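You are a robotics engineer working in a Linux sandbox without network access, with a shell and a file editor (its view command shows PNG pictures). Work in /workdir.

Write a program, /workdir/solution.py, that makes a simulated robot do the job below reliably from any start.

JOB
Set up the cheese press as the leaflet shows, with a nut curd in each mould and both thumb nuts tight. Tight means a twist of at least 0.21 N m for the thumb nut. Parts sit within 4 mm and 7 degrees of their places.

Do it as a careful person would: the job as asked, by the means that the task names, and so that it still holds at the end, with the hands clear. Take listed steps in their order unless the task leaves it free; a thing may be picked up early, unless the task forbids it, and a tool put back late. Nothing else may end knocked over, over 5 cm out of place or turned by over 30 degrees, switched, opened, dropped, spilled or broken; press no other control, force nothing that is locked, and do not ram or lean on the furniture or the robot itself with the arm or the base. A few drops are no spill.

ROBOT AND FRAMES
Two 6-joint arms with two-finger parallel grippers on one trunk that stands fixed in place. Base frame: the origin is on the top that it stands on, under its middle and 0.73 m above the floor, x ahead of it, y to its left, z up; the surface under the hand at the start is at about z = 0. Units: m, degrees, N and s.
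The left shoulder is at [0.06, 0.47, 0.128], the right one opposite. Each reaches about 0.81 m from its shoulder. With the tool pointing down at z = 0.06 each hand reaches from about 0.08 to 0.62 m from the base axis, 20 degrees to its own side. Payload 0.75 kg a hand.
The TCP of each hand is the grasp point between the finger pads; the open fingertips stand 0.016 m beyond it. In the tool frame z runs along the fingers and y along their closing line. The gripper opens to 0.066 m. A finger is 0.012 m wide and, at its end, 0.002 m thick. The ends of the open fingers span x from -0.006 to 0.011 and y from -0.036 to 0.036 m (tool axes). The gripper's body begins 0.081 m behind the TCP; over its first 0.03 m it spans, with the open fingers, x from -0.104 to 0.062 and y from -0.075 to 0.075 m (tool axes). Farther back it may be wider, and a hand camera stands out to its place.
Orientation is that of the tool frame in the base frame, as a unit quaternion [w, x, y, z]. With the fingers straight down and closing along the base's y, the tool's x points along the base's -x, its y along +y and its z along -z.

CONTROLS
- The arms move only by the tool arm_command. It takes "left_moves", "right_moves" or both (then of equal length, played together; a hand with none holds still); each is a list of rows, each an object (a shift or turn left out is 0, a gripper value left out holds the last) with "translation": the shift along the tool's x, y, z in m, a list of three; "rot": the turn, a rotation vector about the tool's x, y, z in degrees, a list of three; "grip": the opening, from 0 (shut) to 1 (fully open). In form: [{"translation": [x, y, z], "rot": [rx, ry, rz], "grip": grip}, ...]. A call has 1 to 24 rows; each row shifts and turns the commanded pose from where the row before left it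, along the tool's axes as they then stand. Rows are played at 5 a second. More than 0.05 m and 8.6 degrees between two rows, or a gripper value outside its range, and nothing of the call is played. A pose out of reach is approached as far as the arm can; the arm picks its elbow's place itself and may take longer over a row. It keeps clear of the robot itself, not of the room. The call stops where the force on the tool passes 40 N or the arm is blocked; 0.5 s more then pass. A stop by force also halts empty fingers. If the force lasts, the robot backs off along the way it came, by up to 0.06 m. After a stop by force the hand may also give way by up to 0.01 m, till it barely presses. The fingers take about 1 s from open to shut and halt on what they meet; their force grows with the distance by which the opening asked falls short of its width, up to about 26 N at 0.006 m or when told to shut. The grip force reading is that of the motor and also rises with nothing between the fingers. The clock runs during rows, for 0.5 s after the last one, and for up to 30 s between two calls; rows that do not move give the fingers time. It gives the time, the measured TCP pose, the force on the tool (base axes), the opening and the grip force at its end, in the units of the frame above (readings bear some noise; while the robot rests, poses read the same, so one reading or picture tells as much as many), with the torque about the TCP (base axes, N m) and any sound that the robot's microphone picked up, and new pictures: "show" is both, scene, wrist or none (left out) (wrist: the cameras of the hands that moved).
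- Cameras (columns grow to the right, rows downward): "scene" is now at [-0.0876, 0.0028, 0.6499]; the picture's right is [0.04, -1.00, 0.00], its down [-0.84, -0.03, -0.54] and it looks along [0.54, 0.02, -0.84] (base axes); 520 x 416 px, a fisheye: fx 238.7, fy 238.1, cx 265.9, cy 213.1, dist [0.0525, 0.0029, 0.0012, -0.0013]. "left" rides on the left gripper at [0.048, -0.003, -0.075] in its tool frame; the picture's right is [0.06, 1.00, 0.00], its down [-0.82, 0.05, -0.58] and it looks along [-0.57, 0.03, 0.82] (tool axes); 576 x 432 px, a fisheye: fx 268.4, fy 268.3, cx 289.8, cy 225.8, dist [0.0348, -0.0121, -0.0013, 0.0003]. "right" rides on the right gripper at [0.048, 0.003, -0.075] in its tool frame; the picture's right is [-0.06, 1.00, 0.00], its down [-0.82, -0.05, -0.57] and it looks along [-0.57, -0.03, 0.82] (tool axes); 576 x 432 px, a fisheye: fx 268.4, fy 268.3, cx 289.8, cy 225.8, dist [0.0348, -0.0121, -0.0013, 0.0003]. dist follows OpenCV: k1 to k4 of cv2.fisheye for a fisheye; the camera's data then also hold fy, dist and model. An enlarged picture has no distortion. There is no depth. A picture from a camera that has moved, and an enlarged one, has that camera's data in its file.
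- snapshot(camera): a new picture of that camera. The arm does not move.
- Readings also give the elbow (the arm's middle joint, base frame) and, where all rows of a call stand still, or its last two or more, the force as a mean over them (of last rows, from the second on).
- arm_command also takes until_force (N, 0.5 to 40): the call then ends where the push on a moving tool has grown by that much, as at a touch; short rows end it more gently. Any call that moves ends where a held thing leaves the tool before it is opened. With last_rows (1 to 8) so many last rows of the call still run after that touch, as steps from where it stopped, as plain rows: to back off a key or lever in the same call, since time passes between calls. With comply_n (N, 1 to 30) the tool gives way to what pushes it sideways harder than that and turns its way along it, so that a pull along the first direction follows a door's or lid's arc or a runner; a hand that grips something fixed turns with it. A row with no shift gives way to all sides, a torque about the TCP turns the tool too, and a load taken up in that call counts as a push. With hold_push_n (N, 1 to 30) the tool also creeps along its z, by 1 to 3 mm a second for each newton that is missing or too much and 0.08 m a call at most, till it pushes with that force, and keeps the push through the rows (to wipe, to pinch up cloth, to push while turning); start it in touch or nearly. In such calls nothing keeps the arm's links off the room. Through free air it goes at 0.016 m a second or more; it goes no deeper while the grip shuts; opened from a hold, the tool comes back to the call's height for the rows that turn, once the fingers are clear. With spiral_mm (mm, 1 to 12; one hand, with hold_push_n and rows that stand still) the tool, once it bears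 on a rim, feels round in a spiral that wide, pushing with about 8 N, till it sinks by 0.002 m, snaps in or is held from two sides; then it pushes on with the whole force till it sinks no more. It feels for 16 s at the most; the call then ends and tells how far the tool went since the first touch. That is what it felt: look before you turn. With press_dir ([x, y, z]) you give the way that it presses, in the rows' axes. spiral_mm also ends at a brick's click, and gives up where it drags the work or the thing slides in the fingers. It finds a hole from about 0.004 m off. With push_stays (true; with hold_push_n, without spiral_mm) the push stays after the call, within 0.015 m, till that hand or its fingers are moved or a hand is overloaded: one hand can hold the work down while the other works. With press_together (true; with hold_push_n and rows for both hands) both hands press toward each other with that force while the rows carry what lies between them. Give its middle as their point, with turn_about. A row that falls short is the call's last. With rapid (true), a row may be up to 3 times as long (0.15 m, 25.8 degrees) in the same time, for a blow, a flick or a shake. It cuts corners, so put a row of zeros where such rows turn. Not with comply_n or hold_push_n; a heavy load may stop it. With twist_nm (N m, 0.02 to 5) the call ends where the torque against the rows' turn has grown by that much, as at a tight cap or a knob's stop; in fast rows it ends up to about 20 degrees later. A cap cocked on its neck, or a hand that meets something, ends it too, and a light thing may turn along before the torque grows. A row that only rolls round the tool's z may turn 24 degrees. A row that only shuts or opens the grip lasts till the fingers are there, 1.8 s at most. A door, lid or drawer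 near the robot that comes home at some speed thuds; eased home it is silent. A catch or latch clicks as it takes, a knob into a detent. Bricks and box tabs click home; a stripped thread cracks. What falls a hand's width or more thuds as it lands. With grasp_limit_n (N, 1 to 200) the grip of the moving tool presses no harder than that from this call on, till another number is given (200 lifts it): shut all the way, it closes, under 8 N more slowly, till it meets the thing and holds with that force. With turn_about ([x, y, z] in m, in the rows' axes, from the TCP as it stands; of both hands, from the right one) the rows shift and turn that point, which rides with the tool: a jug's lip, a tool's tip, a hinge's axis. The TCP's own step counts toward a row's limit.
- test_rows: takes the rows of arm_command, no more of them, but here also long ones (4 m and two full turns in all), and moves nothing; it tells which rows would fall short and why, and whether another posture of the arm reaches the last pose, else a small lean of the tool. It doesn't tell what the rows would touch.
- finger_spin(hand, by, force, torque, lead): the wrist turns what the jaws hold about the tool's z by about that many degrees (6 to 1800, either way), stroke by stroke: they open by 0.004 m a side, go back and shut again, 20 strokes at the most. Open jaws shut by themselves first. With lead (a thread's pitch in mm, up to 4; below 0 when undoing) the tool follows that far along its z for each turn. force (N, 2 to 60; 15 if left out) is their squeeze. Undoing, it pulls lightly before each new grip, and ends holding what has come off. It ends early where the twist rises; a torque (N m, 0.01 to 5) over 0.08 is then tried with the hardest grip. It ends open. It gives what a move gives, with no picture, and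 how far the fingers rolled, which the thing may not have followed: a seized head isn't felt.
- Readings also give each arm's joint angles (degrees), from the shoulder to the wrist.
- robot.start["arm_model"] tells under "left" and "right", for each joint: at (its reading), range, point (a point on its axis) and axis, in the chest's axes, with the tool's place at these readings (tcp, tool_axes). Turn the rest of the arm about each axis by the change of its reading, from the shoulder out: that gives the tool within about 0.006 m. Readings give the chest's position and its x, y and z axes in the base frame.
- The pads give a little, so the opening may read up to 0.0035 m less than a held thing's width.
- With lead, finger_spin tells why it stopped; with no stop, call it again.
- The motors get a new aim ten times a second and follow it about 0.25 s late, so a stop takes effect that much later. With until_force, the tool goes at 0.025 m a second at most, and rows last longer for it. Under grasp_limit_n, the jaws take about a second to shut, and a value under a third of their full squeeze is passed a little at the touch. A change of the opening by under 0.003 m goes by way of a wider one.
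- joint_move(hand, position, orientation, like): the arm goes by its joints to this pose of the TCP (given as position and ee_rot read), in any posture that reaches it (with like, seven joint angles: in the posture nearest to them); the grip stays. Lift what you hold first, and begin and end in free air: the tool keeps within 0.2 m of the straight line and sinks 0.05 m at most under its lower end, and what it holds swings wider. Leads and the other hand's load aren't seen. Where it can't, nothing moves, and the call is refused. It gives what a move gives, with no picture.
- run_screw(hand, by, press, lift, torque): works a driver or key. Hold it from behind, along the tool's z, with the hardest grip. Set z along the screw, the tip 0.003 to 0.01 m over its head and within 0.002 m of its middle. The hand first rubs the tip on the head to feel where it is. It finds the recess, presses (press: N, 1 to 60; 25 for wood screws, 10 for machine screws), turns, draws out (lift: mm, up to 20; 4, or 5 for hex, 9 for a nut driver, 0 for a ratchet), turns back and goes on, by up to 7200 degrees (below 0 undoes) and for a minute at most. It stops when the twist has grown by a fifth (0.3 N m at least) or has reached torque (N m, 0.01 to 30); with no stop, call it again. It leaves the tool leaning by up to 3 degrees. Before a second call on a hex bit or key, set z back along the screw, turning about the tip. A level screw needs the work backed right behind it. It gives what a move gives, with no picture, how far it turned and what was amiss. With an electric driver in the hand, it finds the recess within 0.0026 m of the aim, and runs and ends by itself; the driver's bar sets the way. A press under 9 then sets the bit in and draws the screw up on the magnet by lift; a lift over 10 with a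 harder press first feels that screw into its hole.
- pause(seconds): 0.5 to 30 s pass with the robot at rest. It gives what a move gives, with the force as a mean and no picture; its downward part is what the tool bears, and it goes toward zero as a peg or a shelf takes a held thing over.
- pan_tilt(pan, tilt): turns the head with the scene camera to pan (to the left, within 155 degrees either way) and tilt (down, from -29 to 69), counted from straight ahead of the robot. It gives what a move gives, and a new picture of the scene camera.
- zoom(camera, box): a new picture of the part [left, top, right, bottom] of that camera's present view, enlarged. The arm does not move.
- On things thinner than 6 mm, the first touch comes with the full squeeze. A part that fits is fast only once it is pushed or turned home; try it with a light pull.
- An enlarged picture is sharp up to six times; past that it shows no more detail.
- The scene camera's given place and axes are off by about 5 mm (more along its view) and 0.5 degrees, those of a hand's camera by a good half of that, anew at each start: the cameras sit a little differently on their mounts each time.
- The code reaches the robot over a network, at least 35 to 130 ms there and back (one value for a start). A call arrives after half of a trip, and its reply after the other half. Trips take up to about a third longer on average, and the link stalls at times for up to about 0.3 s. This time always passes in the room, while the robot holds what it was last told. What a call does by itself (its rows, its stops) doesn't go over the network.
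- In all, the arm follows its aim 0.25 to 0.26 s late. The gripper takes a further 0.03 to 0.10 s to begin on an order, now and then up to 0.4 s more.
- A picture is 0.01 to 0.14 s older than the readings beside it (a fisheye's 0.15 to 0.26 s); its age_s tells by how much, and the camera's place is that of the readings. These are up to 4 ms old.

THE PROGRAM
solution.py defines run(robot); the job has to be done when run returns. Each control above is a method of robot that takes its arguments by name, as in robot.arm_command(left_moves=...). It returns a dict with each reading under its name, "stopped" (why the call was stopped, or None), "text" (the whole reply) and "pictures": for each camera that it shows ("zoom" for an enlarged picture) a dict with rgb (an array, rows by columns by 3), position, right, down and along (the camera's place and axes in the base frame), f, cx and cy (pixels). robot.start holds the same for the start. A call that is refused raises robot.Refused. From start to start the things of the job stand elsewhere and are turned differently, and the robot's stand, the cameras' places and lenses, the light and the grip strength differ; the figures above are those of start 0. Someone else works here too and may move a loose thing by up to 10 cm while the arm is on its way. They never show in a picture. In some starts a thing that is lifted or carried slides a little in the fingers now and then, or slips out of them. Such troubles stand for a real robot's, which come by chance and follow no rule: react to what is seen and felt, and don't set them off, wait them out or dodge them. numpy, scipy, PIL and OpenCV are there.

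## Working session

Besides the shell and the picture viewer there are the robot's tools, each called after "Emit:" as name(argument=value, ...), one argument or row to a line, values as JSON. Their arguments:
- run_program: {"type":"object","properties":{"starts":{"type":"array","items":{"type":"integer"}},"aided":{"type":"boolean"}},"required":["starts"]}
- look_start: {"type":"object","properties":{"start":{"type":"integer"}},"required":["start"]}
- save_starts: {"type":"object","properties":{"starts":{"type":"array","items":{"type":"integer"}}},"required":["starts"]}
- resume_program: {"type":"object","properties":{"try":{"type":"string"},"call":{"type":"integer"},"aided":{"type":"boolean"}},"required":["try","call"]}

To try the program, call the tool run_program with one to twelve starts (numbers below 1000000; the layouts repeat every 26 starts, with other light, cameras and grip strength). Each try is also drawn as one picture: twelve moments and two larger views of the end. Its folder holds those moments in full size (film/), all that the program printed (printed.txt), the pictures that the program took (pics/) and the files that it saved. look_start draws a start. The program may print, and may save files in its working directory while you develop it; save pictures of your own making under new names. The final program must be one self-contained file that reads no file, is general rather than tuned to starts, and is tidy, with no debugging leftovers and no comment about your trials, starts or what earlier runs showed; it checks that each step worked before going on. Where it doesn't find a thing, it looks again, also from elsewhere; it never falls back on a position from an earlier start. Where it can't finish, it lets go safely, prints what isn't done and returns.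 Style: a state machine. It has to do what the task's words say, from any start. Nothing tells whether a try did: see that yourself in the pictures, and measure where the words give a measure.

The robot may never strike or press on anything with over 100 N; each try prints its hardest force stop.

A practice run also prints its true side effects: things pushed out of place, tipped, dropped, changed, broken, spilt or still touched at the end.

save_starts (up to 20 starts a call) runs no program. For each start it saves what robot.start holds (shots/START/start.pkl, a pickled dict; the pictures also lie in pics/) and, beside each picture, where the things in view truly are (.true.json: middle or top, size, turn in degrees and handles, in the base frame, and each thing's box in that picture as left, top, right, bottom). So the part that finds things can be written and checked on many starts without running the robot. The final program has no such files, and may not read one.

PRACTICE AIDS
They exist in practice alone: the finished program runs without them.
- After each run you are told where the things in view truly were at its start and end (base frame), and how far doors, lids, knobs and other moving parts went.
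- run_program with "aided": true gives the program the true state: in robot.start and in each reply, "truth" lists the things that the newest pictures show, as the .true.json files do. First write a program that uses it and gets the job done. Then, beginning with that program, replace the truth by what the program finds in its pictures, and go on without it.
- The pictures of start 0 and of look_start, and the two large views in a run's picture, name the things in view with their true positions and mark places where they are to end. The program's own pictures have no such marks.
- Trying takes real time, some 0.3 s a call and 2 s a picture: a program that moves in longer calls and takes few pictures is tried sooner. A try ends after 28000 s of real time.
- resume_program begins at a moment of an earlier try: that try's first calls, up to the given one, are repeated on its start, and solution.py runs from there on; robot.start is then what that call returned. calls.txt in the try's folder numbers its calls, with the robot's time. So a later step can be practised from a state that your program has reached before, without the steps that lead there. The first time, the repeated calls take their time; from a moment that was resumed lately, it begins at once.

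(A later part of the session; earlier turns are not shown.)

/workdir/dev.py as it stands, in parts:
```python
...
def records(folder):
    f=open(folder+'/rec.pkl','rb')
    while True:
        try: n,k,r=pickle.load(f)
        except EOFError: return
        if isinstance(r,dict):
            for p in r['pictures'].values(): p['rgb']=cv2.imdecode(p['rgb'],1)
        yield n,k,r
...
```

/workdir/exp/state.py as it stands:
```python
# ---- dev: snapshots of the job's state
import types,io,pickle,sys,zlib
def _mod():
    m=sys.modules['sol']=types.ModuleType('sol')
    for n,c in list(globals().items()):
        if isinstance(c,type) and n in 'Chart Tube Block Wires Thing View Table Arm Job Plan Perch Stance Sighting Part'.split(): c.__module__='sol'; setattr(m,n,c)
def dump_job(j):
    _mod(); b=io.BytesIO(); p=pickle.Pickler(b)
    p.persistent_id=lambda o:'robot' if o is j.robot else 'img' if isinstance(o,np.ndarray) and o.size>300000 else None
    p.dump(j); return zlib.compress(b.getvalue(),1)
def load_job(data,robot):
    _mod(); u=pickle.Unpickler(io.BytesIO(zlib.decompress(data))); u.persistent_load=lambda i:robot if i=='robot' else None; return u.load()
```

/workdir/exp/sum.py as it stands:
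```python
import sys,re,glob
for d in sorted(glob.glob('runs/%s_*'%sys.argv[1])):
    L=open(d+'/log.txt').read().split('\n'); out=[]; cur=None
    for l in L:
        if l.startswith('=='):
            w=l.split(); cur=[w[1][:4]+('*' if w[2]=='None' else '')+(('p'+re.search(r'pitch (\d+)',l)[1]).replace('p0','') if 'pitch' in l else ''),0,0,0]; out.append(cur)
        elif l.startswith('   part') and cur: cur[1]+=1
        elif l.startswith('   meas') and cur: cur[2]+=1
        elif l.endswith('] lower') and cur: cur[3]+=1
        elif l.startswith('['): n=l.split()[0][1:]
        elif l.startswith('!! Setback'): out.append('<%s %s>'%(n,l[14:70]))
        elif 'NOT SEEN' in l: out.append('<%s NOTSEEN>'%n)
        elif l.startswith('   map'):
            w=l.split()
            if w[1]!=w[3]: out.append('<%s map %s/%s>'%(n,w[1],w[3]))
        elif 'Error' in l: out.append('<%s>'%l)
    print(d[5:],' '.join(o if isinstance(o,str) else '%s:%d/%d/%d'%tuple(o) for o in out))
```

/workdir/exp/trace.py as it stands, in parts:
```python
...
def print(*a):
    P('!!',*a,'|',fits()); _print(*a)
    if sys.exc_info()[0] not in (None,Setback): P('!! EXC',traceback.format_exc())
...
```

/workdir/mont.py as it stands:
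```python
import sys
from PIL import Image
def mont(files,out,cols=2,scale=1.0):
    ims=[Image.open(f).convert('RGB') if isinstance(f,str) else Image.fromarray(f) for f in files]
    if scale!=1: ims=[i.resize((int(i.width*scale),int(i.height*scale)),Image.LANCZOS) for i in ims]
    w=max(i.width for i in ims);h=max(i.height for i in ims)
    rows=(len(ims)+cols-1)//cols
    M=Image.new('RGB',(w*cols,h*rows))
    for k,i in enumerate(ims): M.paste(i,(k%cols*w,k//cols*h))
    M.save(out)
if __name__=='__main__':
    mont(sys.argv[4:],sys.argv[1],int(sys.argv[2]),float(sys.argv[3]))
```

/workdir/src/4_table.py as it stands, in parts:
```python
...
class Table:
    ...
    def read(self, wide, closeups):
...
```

View /workdir/v/a.png

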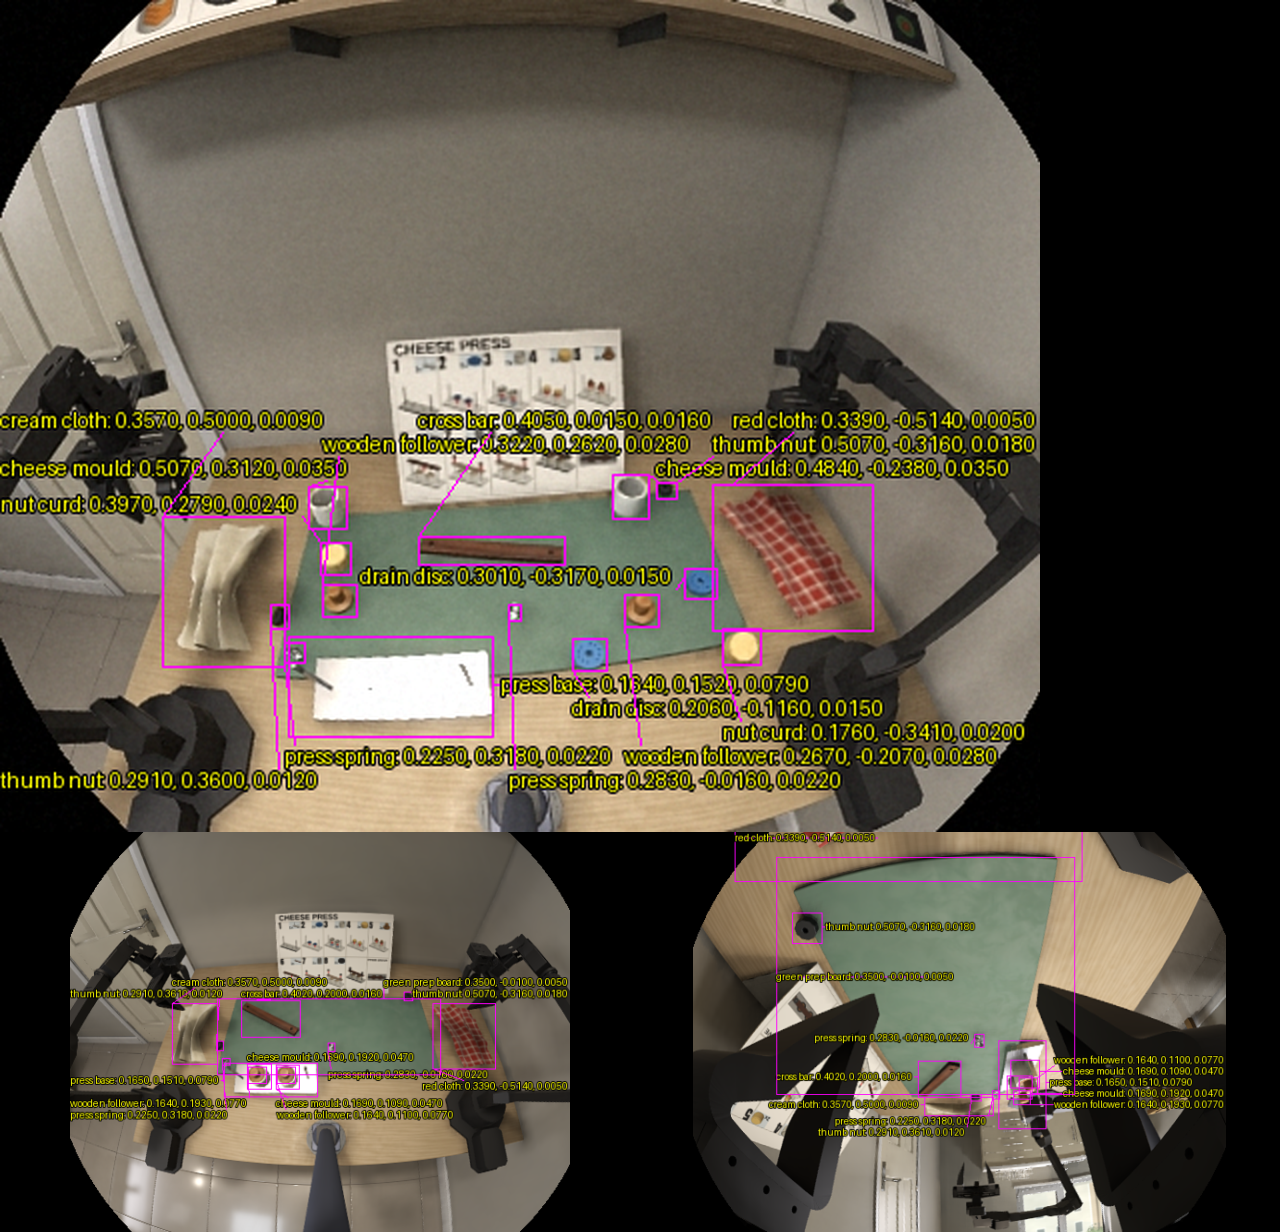

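Emit:
run_program(
  starts=[14,24,20,23],
)

```text
start 14: the program ran to its end; ended at 1683 s after 1323 calls; force stops 0; side effects: none; picture: runs/038_start14/film.png
truly, at the start (base frame, m): press base middle [0.164, 0.152, 0.079], turned -89.0 degrees; drain disc middle [0.206, -0.116, 0.015], turned -17.0 degrees; drain disc middle [0.301, -0.317, 0.015], turned -91.0 degrees; cheese mould middle [0.507, 0.312, 0.035], turned -137.0 degrees; cheese mould middle [0.484, -0.238, 0.035], turned 2.0 degrees; nut curd middle [0.397, 0.279, 0.024], turned -33.0 degrees; nut curd middle [0.176, -0.341, 0.02], turned 147.0 degrees; wooden follower middle [0.322, 0.262, 0.028], turned 109.0 degrees; wooden follower middle [0.267, -0.207, 0.028], turned -50.0 degrees; press spring middle [0.225, 0.318, 0.022], turned -59.0 degrees; press spring middle [0.283, -0.016, 0.022], turned 7.0 degrees; cross bar middle [0.405, 0.015, 0.016], turned -100.0 degrees; thumb nut middle [0.291, 0.36, 0.012], turned 147.0 degrees; thumb nut middle [0.507, -0.316, 0.018], turned 134.0 degrees; red cloth middle [0.339, -0.514, 0.005], its own corners [[0.474, -0.444, 0.001], [0.467, -0.589, 0.001], [0.217, -0.615, 0.001], [0.209, -0.478, 0.001]], 56% lying open; cream cloth middle [0.357, 0.5, 0.009], its own corners [[0.234, 0.405, 0.001], [0.241, 0.556, 0.001], [0.479, 0.6, 0.001], [0.478, 0.44, 0.001]], 43% lying open
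truly, at the end (base frame, m): press base middle [0.165, 0.151, 0.079], turned -89.0 degrees; cheese mould middle [0.17, 0.11, 0.047], turned -103.0 degrees; cheese mould middle [0.169, 0.193, 0.047], turned -64.0 degrees; wooden follower middle [0.164, 0.193, 0.077], turned 129.0 degrees; wooden follower middle [0.165, 0.11, 0.077], turned 168.0 degrees; press spring middle [0.225, 0.318, 0.022], turned -59.0 degrees; press spring middle [0.283, -0.016, 0.022], turned 7.0 degrees; cross bar middle [0.402, 0.199, 0.016], turned -120.0 degrees; thumb nut middle [0.291, 0.361, 0.012], turned 146.0 degrees; thumb nut middle [0.507, -0.316, 0.018], turned 134.0 degrees; cream cloth middle [0.357, 0.5, 0.009], its own corners [[0.234, 0.405, 0.001], [0.241, 0.556, 0.001], [0.479, 0.6, 0.001], [0.478, 0.44, 0.001]], 43% lying open; red cloth middle [0.339, -0.514, 0.005], its own corners [[0.474, -0.444, 0.001], [0.467, -0.589, 0.001], [0.217, -0.615, 0.001], [0.209, -0.478, 0.001]], 56% lying open; green prep board middle [0.35, -0.01, 0.005], turned -90.0 degrees
Setback in reach: the mould is no longer where it was
Setback in lower: the bar does not go down into its place
Setback in lower: the bar does not go down into its place
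Setback in lower: the bar does not go down into its place
Setback in lower: the bar does not go down into its place
Setback in lower: the bar does not go down into its place
Not done: 1 x bar to be put on the press; 2 x spring to be put on the press; 2 x nut to be put on the press; 2 x nut to be tightened

start 24: the program ran to its end; ended at 383 s after 261 calls; force stops 0; side effects: none; picture: runs/038_start24/film.png
truly, at the start (base frame, m): press base middle [0.305, 0.04, 0.083], turned -90.0 degrees; drain disc middle [0.484, 0.071, 0.015], turned -167.0 degrees; drain disc middle [0.331, -0.258, 0.015], turned -40.0 degrees; cheese mould middle [0.481, 0.308, 0.035], turned 156.0 degrees; cheese mould middle [0.229, -0.194, 0.035], turned -73.0 degrees; nut curd middle [0.221, 0.057, 0.024], turned 171.0 degrees; nut curd middle [0.173, -0.297, 0.02], turned 62.0 degrees; wooden follower middle [0.214, 0.409, 0.026], turned 107.0 degrees; wooden follower middle [0.547, -0.256, 0.018], turned 136.0 degrees; press spring middle [0.469, 0.381, 0.022], turned -107.0 degrees; press spring middle [0.375, 0.081, 0.022], turned 125.0 degrees; cross bar middle [0.425, 0.04, 0.016], turned -90.0 degrees; thumb nut middle [0.183, 0.271, 0.014], turned 20.0 degrees; thumb nut middle [0.198, -0.115, 0.018], turned -132.0 degrees; red cloth middle [0.339, -0.464, 0.005], its own corners [[0.474, -0.394, 0.001], [0.467, -0.539, 0.001], [0.217, -0.565, 0.001], [0.209, -0.428, 0.001]], 56% lying open; cream cloth middle [0.357, 0.55, 0.009], its own corners [[0.234, 0.455, 0.001], [0.241, 0.606, 0.001], [0.479, 0.65, 0.001], [0.478, 0.49, 0.001]], 43% lying open
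truly, at the end (base frame, m): press base middle [0.305, 0.04, 0.083], turned -90.0 degrees; drain disc middle [0.305, -0.001, 0.031], turned 20.0 degrees; cheese mould middle [0.305, -0.001, 0.051], turned -178.0 degrees; cheese mould middle [0.304, 0.083, 0.051], turned -72.0 degrees; nut curd middle [0.303, 0.084, 0.05], turned 132.0 degrees; nut curd middle [0.173, -0.297, 0.019], turned 62.0 degrees; wooden follower middle [0.214, 0.41, 0.026], turned 107.0 degrees; wooden follower middle [0.547, -0.256, 0.018], turned 136.0 degrees; press spring middle [0.375, 0.081, 0.022], turned 125.0 degrees; cross bar middle [0.425, 0.04, 0.016], turned -90.0 degrees; thumb nut middle [0.183, 0.271, 0.014], turned 21.0 degrees; thumb nut middle [0.198, -0.115, 0.018], turned -132.0 degrees; red cloth middle [0.339, -0.464, 0.005], its own corners [[0.474, -0.394, 0.001], [0.467, -0.539, 0.001], [0.217, -0.565, 0.001], [0.209, -0.428, 0.001]], 56% lying open; cream cloth middle [0.357, 0.55, 0.009], its own corners [[0.234, 0.455, 0.001], [0.241, 0.606, 0.001], [0.479, 0.65, 0.001], [0.478, 0.49, 0.001]], 43% lying open; green prep board middle [0.35, 0.04, 0.005], turned -90.0 degrees
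Setback in reach: the right arm stopped in row 18 (right hand): the arm was blocked (upper arm on something outside); the commanded pose is now the measured one
Setback in recover: the right arm stopped in row 7 (right hand): the arm was blocked (upper arm on something outside); the commanded pose is now the measured one
Setback in reach: the right arm stopped in row 19 (right hand): the arm was blocked (upper arm on something outside); the commanded pose is now the measured one
Setback in recover: the right arm stopped in row 6 (right hand): the arm was blocked (upper arm on something outside); the commanded pose is now the measured one
Setback in recover: the right arm stopped in row 5 (right hand): the arm was blocked (upper arm on something outside); the commanded pose is now the measured one
Setback in recover: the right arm stopped in row 6 (right hand): the arm was blocked (upper arm on something outside); the commanded pose is now the measured one
Not done: 1 x curd to be put on the press; 2 x follower to be put on the press; 1 x bar to be put on the press; 2 x spring to be put on the press; 2 x nut to be put on the press; 2 x nut to be tightened

start 20: the program ran to its end; ended at 1269 s after 913 calls; force stops 0; side effects: none; picture: runs/038_start20/film.png
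truly, at the start (base frame, m): press base middle [0.263, -0.069, 0.082], turned 24.0 degrees; drain disc middle [0.115, 0.145, 0.005], turned -68.0 degrees; drain disc middle [0.325, -0.225, 0.015], turned 52.0 degrees; cheese mould middle [0.308, 0.251, 0.035], turned -54.0 degrees; cheese mould middle [0.44, -0.15, 0.035], turned -90.0 degrees; nut curd middle [0.201, 0.385, 0.024], turned -36.0 degrees; nut curd middle [0.308, -0.315, 0.024], turned 132.0 degrees; wooden follower middle [0.489, 0.303, 0.028], turned 44.0 degrees; wooden follower middle [0.215, -0.252, 0.028], turned -150.0 degrees; press spring middle [0.427, 0.315, 0.022], turned -19.0 degrees; press spring middle [0.169, -0.196, 0.012], turned 178.0 degrees; cross bar middle [0.425, 0.04, 0.016], turned -90.0 degrees; thumb nut middle [0.309, 0.418, 0.008], turned 58.0 degrees; thumb nut middle [0.427, -0.269, 0.018], turned -64.0 degrees; green prep board middle [0.35, 0.04, 0.005], turned -90.0 degrees; leaflet middle [0.631, 0.023, 0.133], turned -90.0 degrees
truly, at the end (base frame, m): press base middle [0.261, -0.069, 0.082], turned 23.0 degrees; cheese mould middle [0.222, -0.086, 0.049], turned -112.0 degrees; cheese mould middle [0.299, -0.053, 0.05], turned -116.0 degrees; wooden follower middle [0.298, -0.053, 0.081], turned 98.0 degrees; wooden follower middle [0.221, -0.086, 0.08], turned -156.0 degrees; press spring middle [0.351, -0.029, 0.124], turned 4.0 degrees; press spring middle [0.169, -0.107, 0.122], turned -180.0 degrees; cross bar middle [0.26, -0.068, 0.105], turned 23.0 degrees; thumb nut middle [0.353, -0.029, 0.144], turned 89.0 degrees; thumb nut middle [0.169, -0.108, 0.142], turned -47.0 degrees; red cloth middle [0.34, -0.464, 0.005], its own corners [[0.475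, -0.394, 0.001], [0.468, -0.539, 0.001], [0.217, -0.565, 0.001], [0.21, -0.428, 0.001]], 56% lying open; cream cloth middle [0.357, 0.55, 0.009], its own corners [[0.234, 0.455, 0.001], [0.241, 0.606, 0.001], [0.479, 0.651, 0.001], [0.478, 0.49, 0.001]], 43% lying open; green prep board middle [0.35, 0.04, 0.005], turned -90.0 degrees
Setback in align: the press is no longer where it was
The press is set up and both thumb nuts are tight.

start 23: the program ran to its end; ended at 1125 s after 921 calls; force stops 0; side effects: none; picture: runs/038_start23/film.png
truly, at the start (base frame, m): press base middle [0.305, -0.11, 0.083], turned -90.0 degrees; drain disc middle [0.177, 0.019, 0.011], turned -75.0 degrees; drain disc middle [0.226, -0.467, 0.015], turned -119.0 degrees; cheese mould middle [0.315, 0.226, 0.035], turned -168.0 degrees; cheese mould middle [0.197, -0.147, 0.035], turned 88.0 degrees; nut curd middle [0.179, 0.163, 0.021], turned -117.0 degrees; nut curd middle [0.241, -0.341, 0.024], turned 19.0 degrees; wooden follower middle [0.538, 0.201, 0.018], turned 86.0 degrees; wooden follower middle [0.386, -0.43, 0.028], turned -64.0 degrees; press spring middle [0.481, 0.114, 0.022], turned -37.0 degrees; press spring middle [0.481, -0.187, 0.022], turned -154.0 degrees; cross bar middle [0.424, -0.062, 0.016], turned 91.0 degrees; thumb nut middle [0.272, 0.12, 0.018], turned -81.0 degrees; thumb nut middle [0.484, -0.434, 0.018], turned -46.0 degrees; green prep board middle [0.35, -0.11, 0.005], turned -90.0 degrees; leaflet middle [0.631, -0.098, 0.133], turned -90.0 degrees
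truly, at the end (base frame, m): press base middle [0.305, -0.109, 0.083], turned -90.0 degrees; cheese mould middle [0.306, -0.15, 0.051], turned -118.0 degrees; cheese mould middle [0.305, -0.066, 0.051], turned 108.0 degrees; wooden follower middle [0.305, -0.066, 0.082], turned -88.0 degrees; wooden follower middle [0.307, -0.15, 0.082], turned -85.0 degrees; press spring middle [0.305, -0.01, 0.124], turned 64.0 degrees; press spring middle [0.305, -0.208, 0.124], turned 161.0 degrees; cross bar middle [0.305, -0.109, 0.106], turned 90.0 degrees; thumb nut middle [0.305, -0.009, 0.144], turned 138.0 degrees; thumb nut middle [0.305, -0.209, 0.144], turned 33.0 degrees; cream cloth middle [0.357, 0.4, 0.009], its own corners [[0.234, 0.305, 0.001], [0.241, 0.456, 0.001], [0.479, 0.5, 0.001], [0.478, 0.34, 0.001]], 43% lying open; red cloth middle [0.339, -0.614, 0.005], its own corners [[0.474, -0.544, 0.001], [0.467, -0.689, 0.001], [0.217, -0.715, 0.001], [0.209, -0.578, 0.001]], 56% lying open; green prep board middle [0.35, -0.11, 0.005], turned -90.0 degrees; leaflet middle [0.631, -0.098, 0.133], turned -90.0 degrees
Setback in reach: the disc is no longer where it was
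Setback in reach: the right arm falls short of its aim
Setback in reach: the right arm falls short of its aim
The press is set up and both thumb nuts are tight.
```

```bash
cd /workdir; python3 exp/sum.py 038 | sed -E 's/ [a-z*]+(p[0-9]+)?:[345]\/[24]\/1//g; s/ perc:[045]\/0\/0//g; s/<[0-9]+ NOTSEEN>//g' | cut -c1-500; echo; head -4 runs/038_start14/log.txt | cut -c1-200;  grep -A48 -m1 "== bar ('bar'" runs/038_start14/log.txt | cut -c1-230
```

```text
038_start14 moul*:0/0/0 <178 reach: the mould is no longer where it was | all:0.53/35>  <313 map 8/9>  <326 map 8/9>  <326 map 8/9>  <326 map 8/9>  <388 map 7/8>  <402 map 7/8>  <402 map 7/8>  <402 map 7/8> bar:4/10/5 <616 lower: the bar does not go down into its place | all:0.7>  <644 map 4/5>  bar:4/10/5 <777 lower: the bar does not go down into its place | all:0.7>  <805 map 4/5>  bar:4/10/5 <936 lower: the bar does not go down into its place | all:0.9>  <965 map 4/5>  bar:4/10/5 <1092 lower:
038_start20 bar:4/6/2 <659 align: the press is no longer where it was | nut:0.77/60>  <663 map 0/1>  nutp15:8/2/1 perc:3/0/0
038_start23 disc:1/0/0 <13 reach: the disc is no longer where it was | all:0.67/369> disc:1/0/0 <79 reach: the right arm falls short of its aim | > disc:1/0/0 <99 reach: the right arm falls short of its aim | > nutp15:8/4/1 perc:3/0/0
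038_start24 curd:0/0/0 <217 reach: the right arm stopped in row 18 (right hand): the> <219 recover: the right arm stopped in row 7 (right hand): th> curd:0/0/0 <236 reach: the right arm stopped in row 19 (right hand): the> <238 recover: the right arm stopped in row 6 (right hand): th> <241 recover: the right arm stopped in row 5 (right hand): th> <244 recover: the right arm stopped in row 6 (right hand): th>

[0 0s] begin
   seat set() OK base:0.68/480[0.5,-0.1,0.,]  []
   map 13 of 13 [('base', 171, 153, 80, 4), ('bar', 408, 15, 16, 0), ('disc', 209, -116, 15, 0), ('disc', 304, -317, 15, 0), ('curd', 399, 279, 24, 0), ('curd', 180, -342, 19, 18), ('follower', 325, 2
== disc ('disc', 1) left cost 4.8 at [ 209.2 -115.9   10. ] tilt 0 pitch 15 x 1 spot None
== bar ('bar', 0) left cost 1.0 at [408.1  15.1  10.1] tilt 0 pitch 0 x -22 spot None
[526 850s] reach
   part 530 off [  3.4   0.8 -40.2] all:0.93/167[0.3,-0.6,1.1] bar:0.93/150[-0.1,-0.3,0.1] col0.66
   part 532 off [ -0.2  -0.3 -16.5] all:0.92/165[0.1,0.6,-0.4] bar:0.95/150[0.1,1.,0.1] col0.76
   part 534 off [-0.7  0.5 -2.7] all:0.91/160[0.2,-0.2,0.9] bar:0.94/150[-0.1,-0.5,0.2] col0.77
   part 536 off [-0.5 -0.   1.5] all:0.93/150[-0.1,0.3,-0.1] bar:0.94/147[0.,,0.3,-0.,] col0.76
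[536 873s] grasp
   held 539 w 29.0 [-21.8   0.3  16.5] [0.1 0. ] all:0.90/49[0.2,0.1,0.7] bar:0.97/125[-0.1,-0.7,0.3]
[539 876s] carry
[540 880s] align
   meas 546 rel [ 2.4  0.2 83. ] tilt [ 0.5 -0.2] yaw -0.16 miss 2.4 held [-21.9   0.3  16.5] all:0.92/51[0.7,-0.,-0.7] bar:0.98/124[0.,-0.1,0.1] all:0.79/237[0.2,-0.,,1.,] press:0.61/985[-1.,,0.,,0.7] press:0.41/1105[-1.3,0.7,1.6
      align rel [ 0.7  0.4 78.9] tilt [0.2 0.2] yaw -0.09 F [0.1, 0.3, 3.3]
      align rel [-0.8  0.3 74.4] tilt [0.2 0.2] yaw -0.10 F [-0.5, 0.1, 2.4]
      align rel [-0.2  0.3 70.4] tilt [-0.   0.1] yaw -0.03 F [0.4, -1.2, 2.7]
      align rel [ 0.   0.4 66.8] tilt [-0.   0.1] yaw -0.03 F [-0.8, -0.4, 3.6]
      align rel [ 0.3  0.7 63.9] tilt [-0.   0.1] yaw -0.03 F [-0.3, -1.1, 2.4]
      align rel [-0.2 -0.  60.3] tilt [0.1 0.1] yaw 0.05 F [-0.2, -1.2, 2.8]
      align rel [-0.   0.2 58.3] tilt [-0.   0.1] yaw 0.05 F [0.5, -0.5, 2.4]
   meas 559 rel [ 0.1  0.1 58.6] tilt [-0.1  0.5] yaw 0.07 miss 0.2 held [-22.    0.3  16.5] all:0.87/61[0.1,0.4,-0.8] bar:0.98/124[-0.,-0.1,0.,] all:0.79/240[-0.3,-0.,,0.7] press:0.60/769[-0.7,0.,,0.1] press:0.40/1059[-1.5,0.1,1.
[559 888s] lower
      lower rel [-0.5  0.2 55.9] tilt [-0.   0.5] yaw 0.08 F [-0.2, 0.3, 5.4]
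      lower rel [-0.5  0.2 55.8] tilt [-0.   0.5] yaw 0.08 F [-1.1, -1.1, 15.0]
      lower STIR rel [2.0] tilt
      lower rel [-1.1 -0.  55.9] tilt [0.3 0.1] yaw 0.17 F [-1.8, -0.1, 9.2]
      lower rel [-1.1 -0.1 55.9] tilt [0.3 0.1] yaw 0.17 F [-3.2, -1.0, 15.1]
      lower STIR rel [3.0] tilt
      lower rel [-2.4 -0.2 56.1] tilt [0.8 0.4] yaw 0.20 F [-0.9, 0.2, 10.2]
      lower rel [-2.4 -0.3 56.1] tilt [0.8 0.4] yaw 0.20 F [-1.5, -0.4, 16.5]
      lower STIR rel [4.0] tilt
      lower rel [-2.1 -0.7 55.8] tilt [0.8 0.6] yaw 0.19 F [-2.3, -1.8, 20.5]
   end 568 rel [-0.1 -0.7 69. ] tilt [-0.3 -0.3] yaw -0.15 held [-22.    0.1  16.6] all:0.79/69[-0.1,-0.2,-0.5] bar:0.97/122[0.,-0.1,0.2]
[568 906s] align
   meas 574 rel [ 0.1 -0.5 69.1] tilt [-0.2 -0.9] yaw -0.15 miss 0.8 held [-22.1   0.1  16.5] all:0.91/57[0.4,0.,-0.5] bar:0.98/122[0.,-0.1,0.,] all:0.80/241[-0.2,0.1,1.,] press:0.59/850[-0.7,0.1,0.2] press:0.42/1097[-1.8,0.3,1.6]
      align rel [-0.3 -0.4 64.7] tilt [ 0.  -0.6] yaw 0.34 F [-0.1, -0.9, 3.2]
      align rel [ 0.3 -0.1 60.7] tilt [0.  0.1] yaw 0.09 F [1.3, -1.2, 2.7]
      align rel [-0.2 -0.  57.5] tilt [0.1 0.2] yaw 0.09 F [-0.7, -1.2, 2.7]
   meas 583 rel [-0.  -0.2 57.5] tilt [0.1 0.2] yaw -0.01 miss 0.2 held [-22.1   0.1  16.5] all:0.80/65[-0.1,0.1,-1.,] bar:0.96/122[-0.,-0.1,0.,] all:0.80/241[-0.7,0.2,0.7] press:0.60/770[-0.7,0.,,0.1] press:0.41/1047[-1.7,0.2,1.7
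[583 910s] lower
      lower rel [-0.3  0.  55.8] tilt [0.  0.1] yaw -0.02 F [-1.2, -0.3, 4.2]
      lower rel [-0.3 -0.1 55.7] tilt [0.  0.1] yaw -0.02 F [-0.5, -1.5, 16.4]
      lower STIR rel [2.0] tilt
      lower rel [-1.1 -0.4 56.1] tilt [0.4 0.2] yaw -0.08 F [-1.2, -2.3, 16.6]
      lower STIR rel [3.0] tilt
      lower rel [-2.  -0.6 56. ] tilt [0.7 0.2] yaw -0.07 F [-2.5, -0.5, 10.6]
      lower rel [-2.  -0.7 56. ] tilt [0.7 0.2] yaw -0.07 F [-1.3, -3.5, 15.2]
      lower STIR rel [4.0] tilt
      lower rel [-2.8 -0.6 56.1] tilt [0.9 0.5] yaw -0.14 F [-0.3, -3.6, 15.7]
      lower rel [-2.8 -0.6 56.1] tilt [0.9 0.5] yaw -0.14 F [-1.9, -1.3, 20.6]
   end 592 rel [ 0.4 -0.1 70.1] tilt [-0.1 -0. ] yaw -0.11 held [-22.1   0.1  16.8] all:0.77/69[-0.3,0.4,-0.8] bar:0.95/121[0.,-0.,,0.1]
```

```bash
cd /workdir && grep -B3 "falls short" runs/038_start23/log.txt | cut -c1-260; echo; grep -B14 -A6 "press is no" runs/038_start20/log.txt | cut -c1-260; echo; grep -B4 -m1 "Setback in reach" runs/038_start24/log.txt | cut -c1-200; python3 - <<'EOF'
exec(open('dev.py').read())
for i,(n,k,r) in enumerate(records('runs/038_start24')):
    if isinstance(r,dict) and r.get('stopped'): print(i,r['right_joint angles'],r['right_elbow'],r['right_position'],r['right_wrist_force'])
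EOF
```

```text
[79 113s] reach
   part 82 off [ -2.8   1.1 -44.2] all:0.81/283[-0.1,-0.4,0.5] disc:0.81/96[-0.,,0.1,0.1] disc:0.91/66[-0.2,0.,-0.,] col0.98
      TEXT 83 arm_command ["right hand out of reach, approached as far as the arm can: row 7 (row 7: the arm would meet the robot's body; short by 0.003 m and 0.0 degrees)"]
!! Setback in reach: the right arm falls short of its aim | 
--
[99 139s] reach
   part 102 off [ -0.9   0.2 -45.4] all:0.79/336[0.,-0.3,-0.5] disc:0.80/92[-0.2,0.1,0.1] disc:0.83/72[-0.1,0.2,-0.7] col0.98
      TEXT 103 arm_command ["right hand out of reach, approached as far as the arm can: row 7 (row 7: the arm would meet the robot's body; short by 0.004 m and 0.0 degrees)"]
!! Setback in reach: the right arm falls short of its aim | 

[632 844s] survey
   seat {('nut', -1)} OK base:0.82/266[-0.1,0.1,-0.,] nut:72/148 nut:76/148 nut:74/148 nut:61/151 nut:58/141 nut:61/139 c99 spring:66/48 c86 spring:59/17 c85 bar:92/358 c92 follower:66/32 c64 follower:70/63 c67 curd:00/0 c50 curd:00/0 c50 mould:77/106 c99 moul
   map 1 of 1 []
== nut ('nut', 1) left cost 4.3 at [310.6 411.3   0.2] tilt 0 pitch 15 x 5 spot None
[643 852s] reach
   part 646 off [-13.1  -2.2 -46.2] all:0.68/201[0.3,-0.6,-0.3] nut:0.67/62[-0.1,-0.5,0.1] col0.98
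   part 648 off [ -5.8  -2.4 -18.2] all:0.65/194[0.4,-0.1,0.3] nut:0.71/81[0.1,-0.,,0.2] col0.98
   part 650 off [ -5.7  -2.  -17.1] all:0.65/194[0.,,0.1,-0.2] nut:0.71/81[-0.1,0.,,0.2] col0.98
   part 652 off [-2.6  1.2 -4.2] all:0.62/182[-0.1,0.7,1.4] nut:0.73/84[0.1,0.1,0.2] col0.97
   part 654 off [-0.9  1.2 -0.1] all:0.65/181[-0.2,0.6,0.5] nut:0.74/85[-0.,,0.1,0.1] col0.98
[654 870s] grasp
   held 657 w 30.2 [ 5.5 -0.  19.4] [-14.7   0.3] all:0.79/95[0.1,0.,-0.7] nut:0.85/60[-0.,,0.,,0.1] nut:0.79/60[0.1,-0.,-0.,] nut:0.67/59[0.1,-0.1,-0.,] nut:0.61/60[-0.2,0.3,0.4] nut:0.66/60[0.,0.2,0.2] nut:0.81/60[0.,0.,0.1]
[657 873s] carry
[659 880s] align
!! Setback in align: the press is no longer where it was | nut:0.77/60[-0.1,0.2,-0.,] nut:0.71/60[0.1,0.2,-0.1] nut:0.63/60[-0.,,0.1,-0.1] nut:0.59/60[-0.1,-0.,-0.1] nut:0.66/59[-0.2,0.1,0.,] nut:0.72/60[-0.2,0.1,-0.,] press:0.15/436[-0.6,0.7,-0.4]
[660 880s] recover
[663 886s] survey
   seat {('nut', 1)} NOT SEEN {('nut', 1)} base:0.82/266[0.,0.,-0.] nut:17/69 nut:21/68 nut:20/65 nut:16/69 nut:17/69 nut:18/69 c23 nut:77/149 nut:76/150 nut:59/149 nut:59/142 nut:61/139 nut:71/148 c97 spring:59/19 c85 follower:69/59 c71 curd:00/0 c50 mould:79
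   map 0 of 1 []
[674 895s] put_aside
[674 895s] carry

   map 8 of 8 []
== curd ('curd', -1) right cost 0.1 at [ 181.2 -305.8    4.3] tilt 17 pitch 0 x 3 spot None
[217 317s] reach
      TEXT 219 arm_command ['the right upper arm leant on something, up to 42 N', 'hardest press of base, trunk or arm so far: 42 N', 'stopped in row 18 (right hand): the arm was blocked (upper arm on
!! Setback in reach: the right arm stopped in row 18 (right hand): the arm was blocked (upper arm on something outside); the commanded pose is now the measured one | 
219 [47.3, -27.0, 0.0, 131.0, -4.1, 71.4, 20.8] [0.0039, -0.5312, 0.422] [0.222, -0.3143, 0.151] [-0.7, -1.8, -1.5]
222 [47.3, -27.0, 0.0, 123.7, -4.1, 79.6, 20.6] [0.0039, -0.5312, 0.422] [0.2249, -0.3122, 0.1887] [1.6, 1.4, 4.1]
238 [61.8, -24.6, 0.0, 135.4, -12.3, 66.9, 27.4] [0.0271, -0.532, 0.426] [0.1983, -0.2953, 0.1235] [-2.3, -2.7, -3.1]
241 [61.8, -24.6, 0.0, 130.1, -11.7, 73.3, 27.3] [0.0271, -0.532, 0.426] [0.2002, -0.2915, 0.1496] [3.2, 2.6, 0.1]
244 [61.7, -24.6, 0.0, 125.2, -11.2, 79.2, 26.9] [0.0262, -0.5321, 0.426] [0.2007, -0.2893, 0.1745] [3.3, 3.6, -4.0]
247 [61.7, -24.6, 0.0, 120.7, -11.3, 83.8, 26.9] [0.0271, -0.5319, 0.4259] [0.2027, -0.2875, 0.1976] [1.5, 1.8, 4.1]
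```

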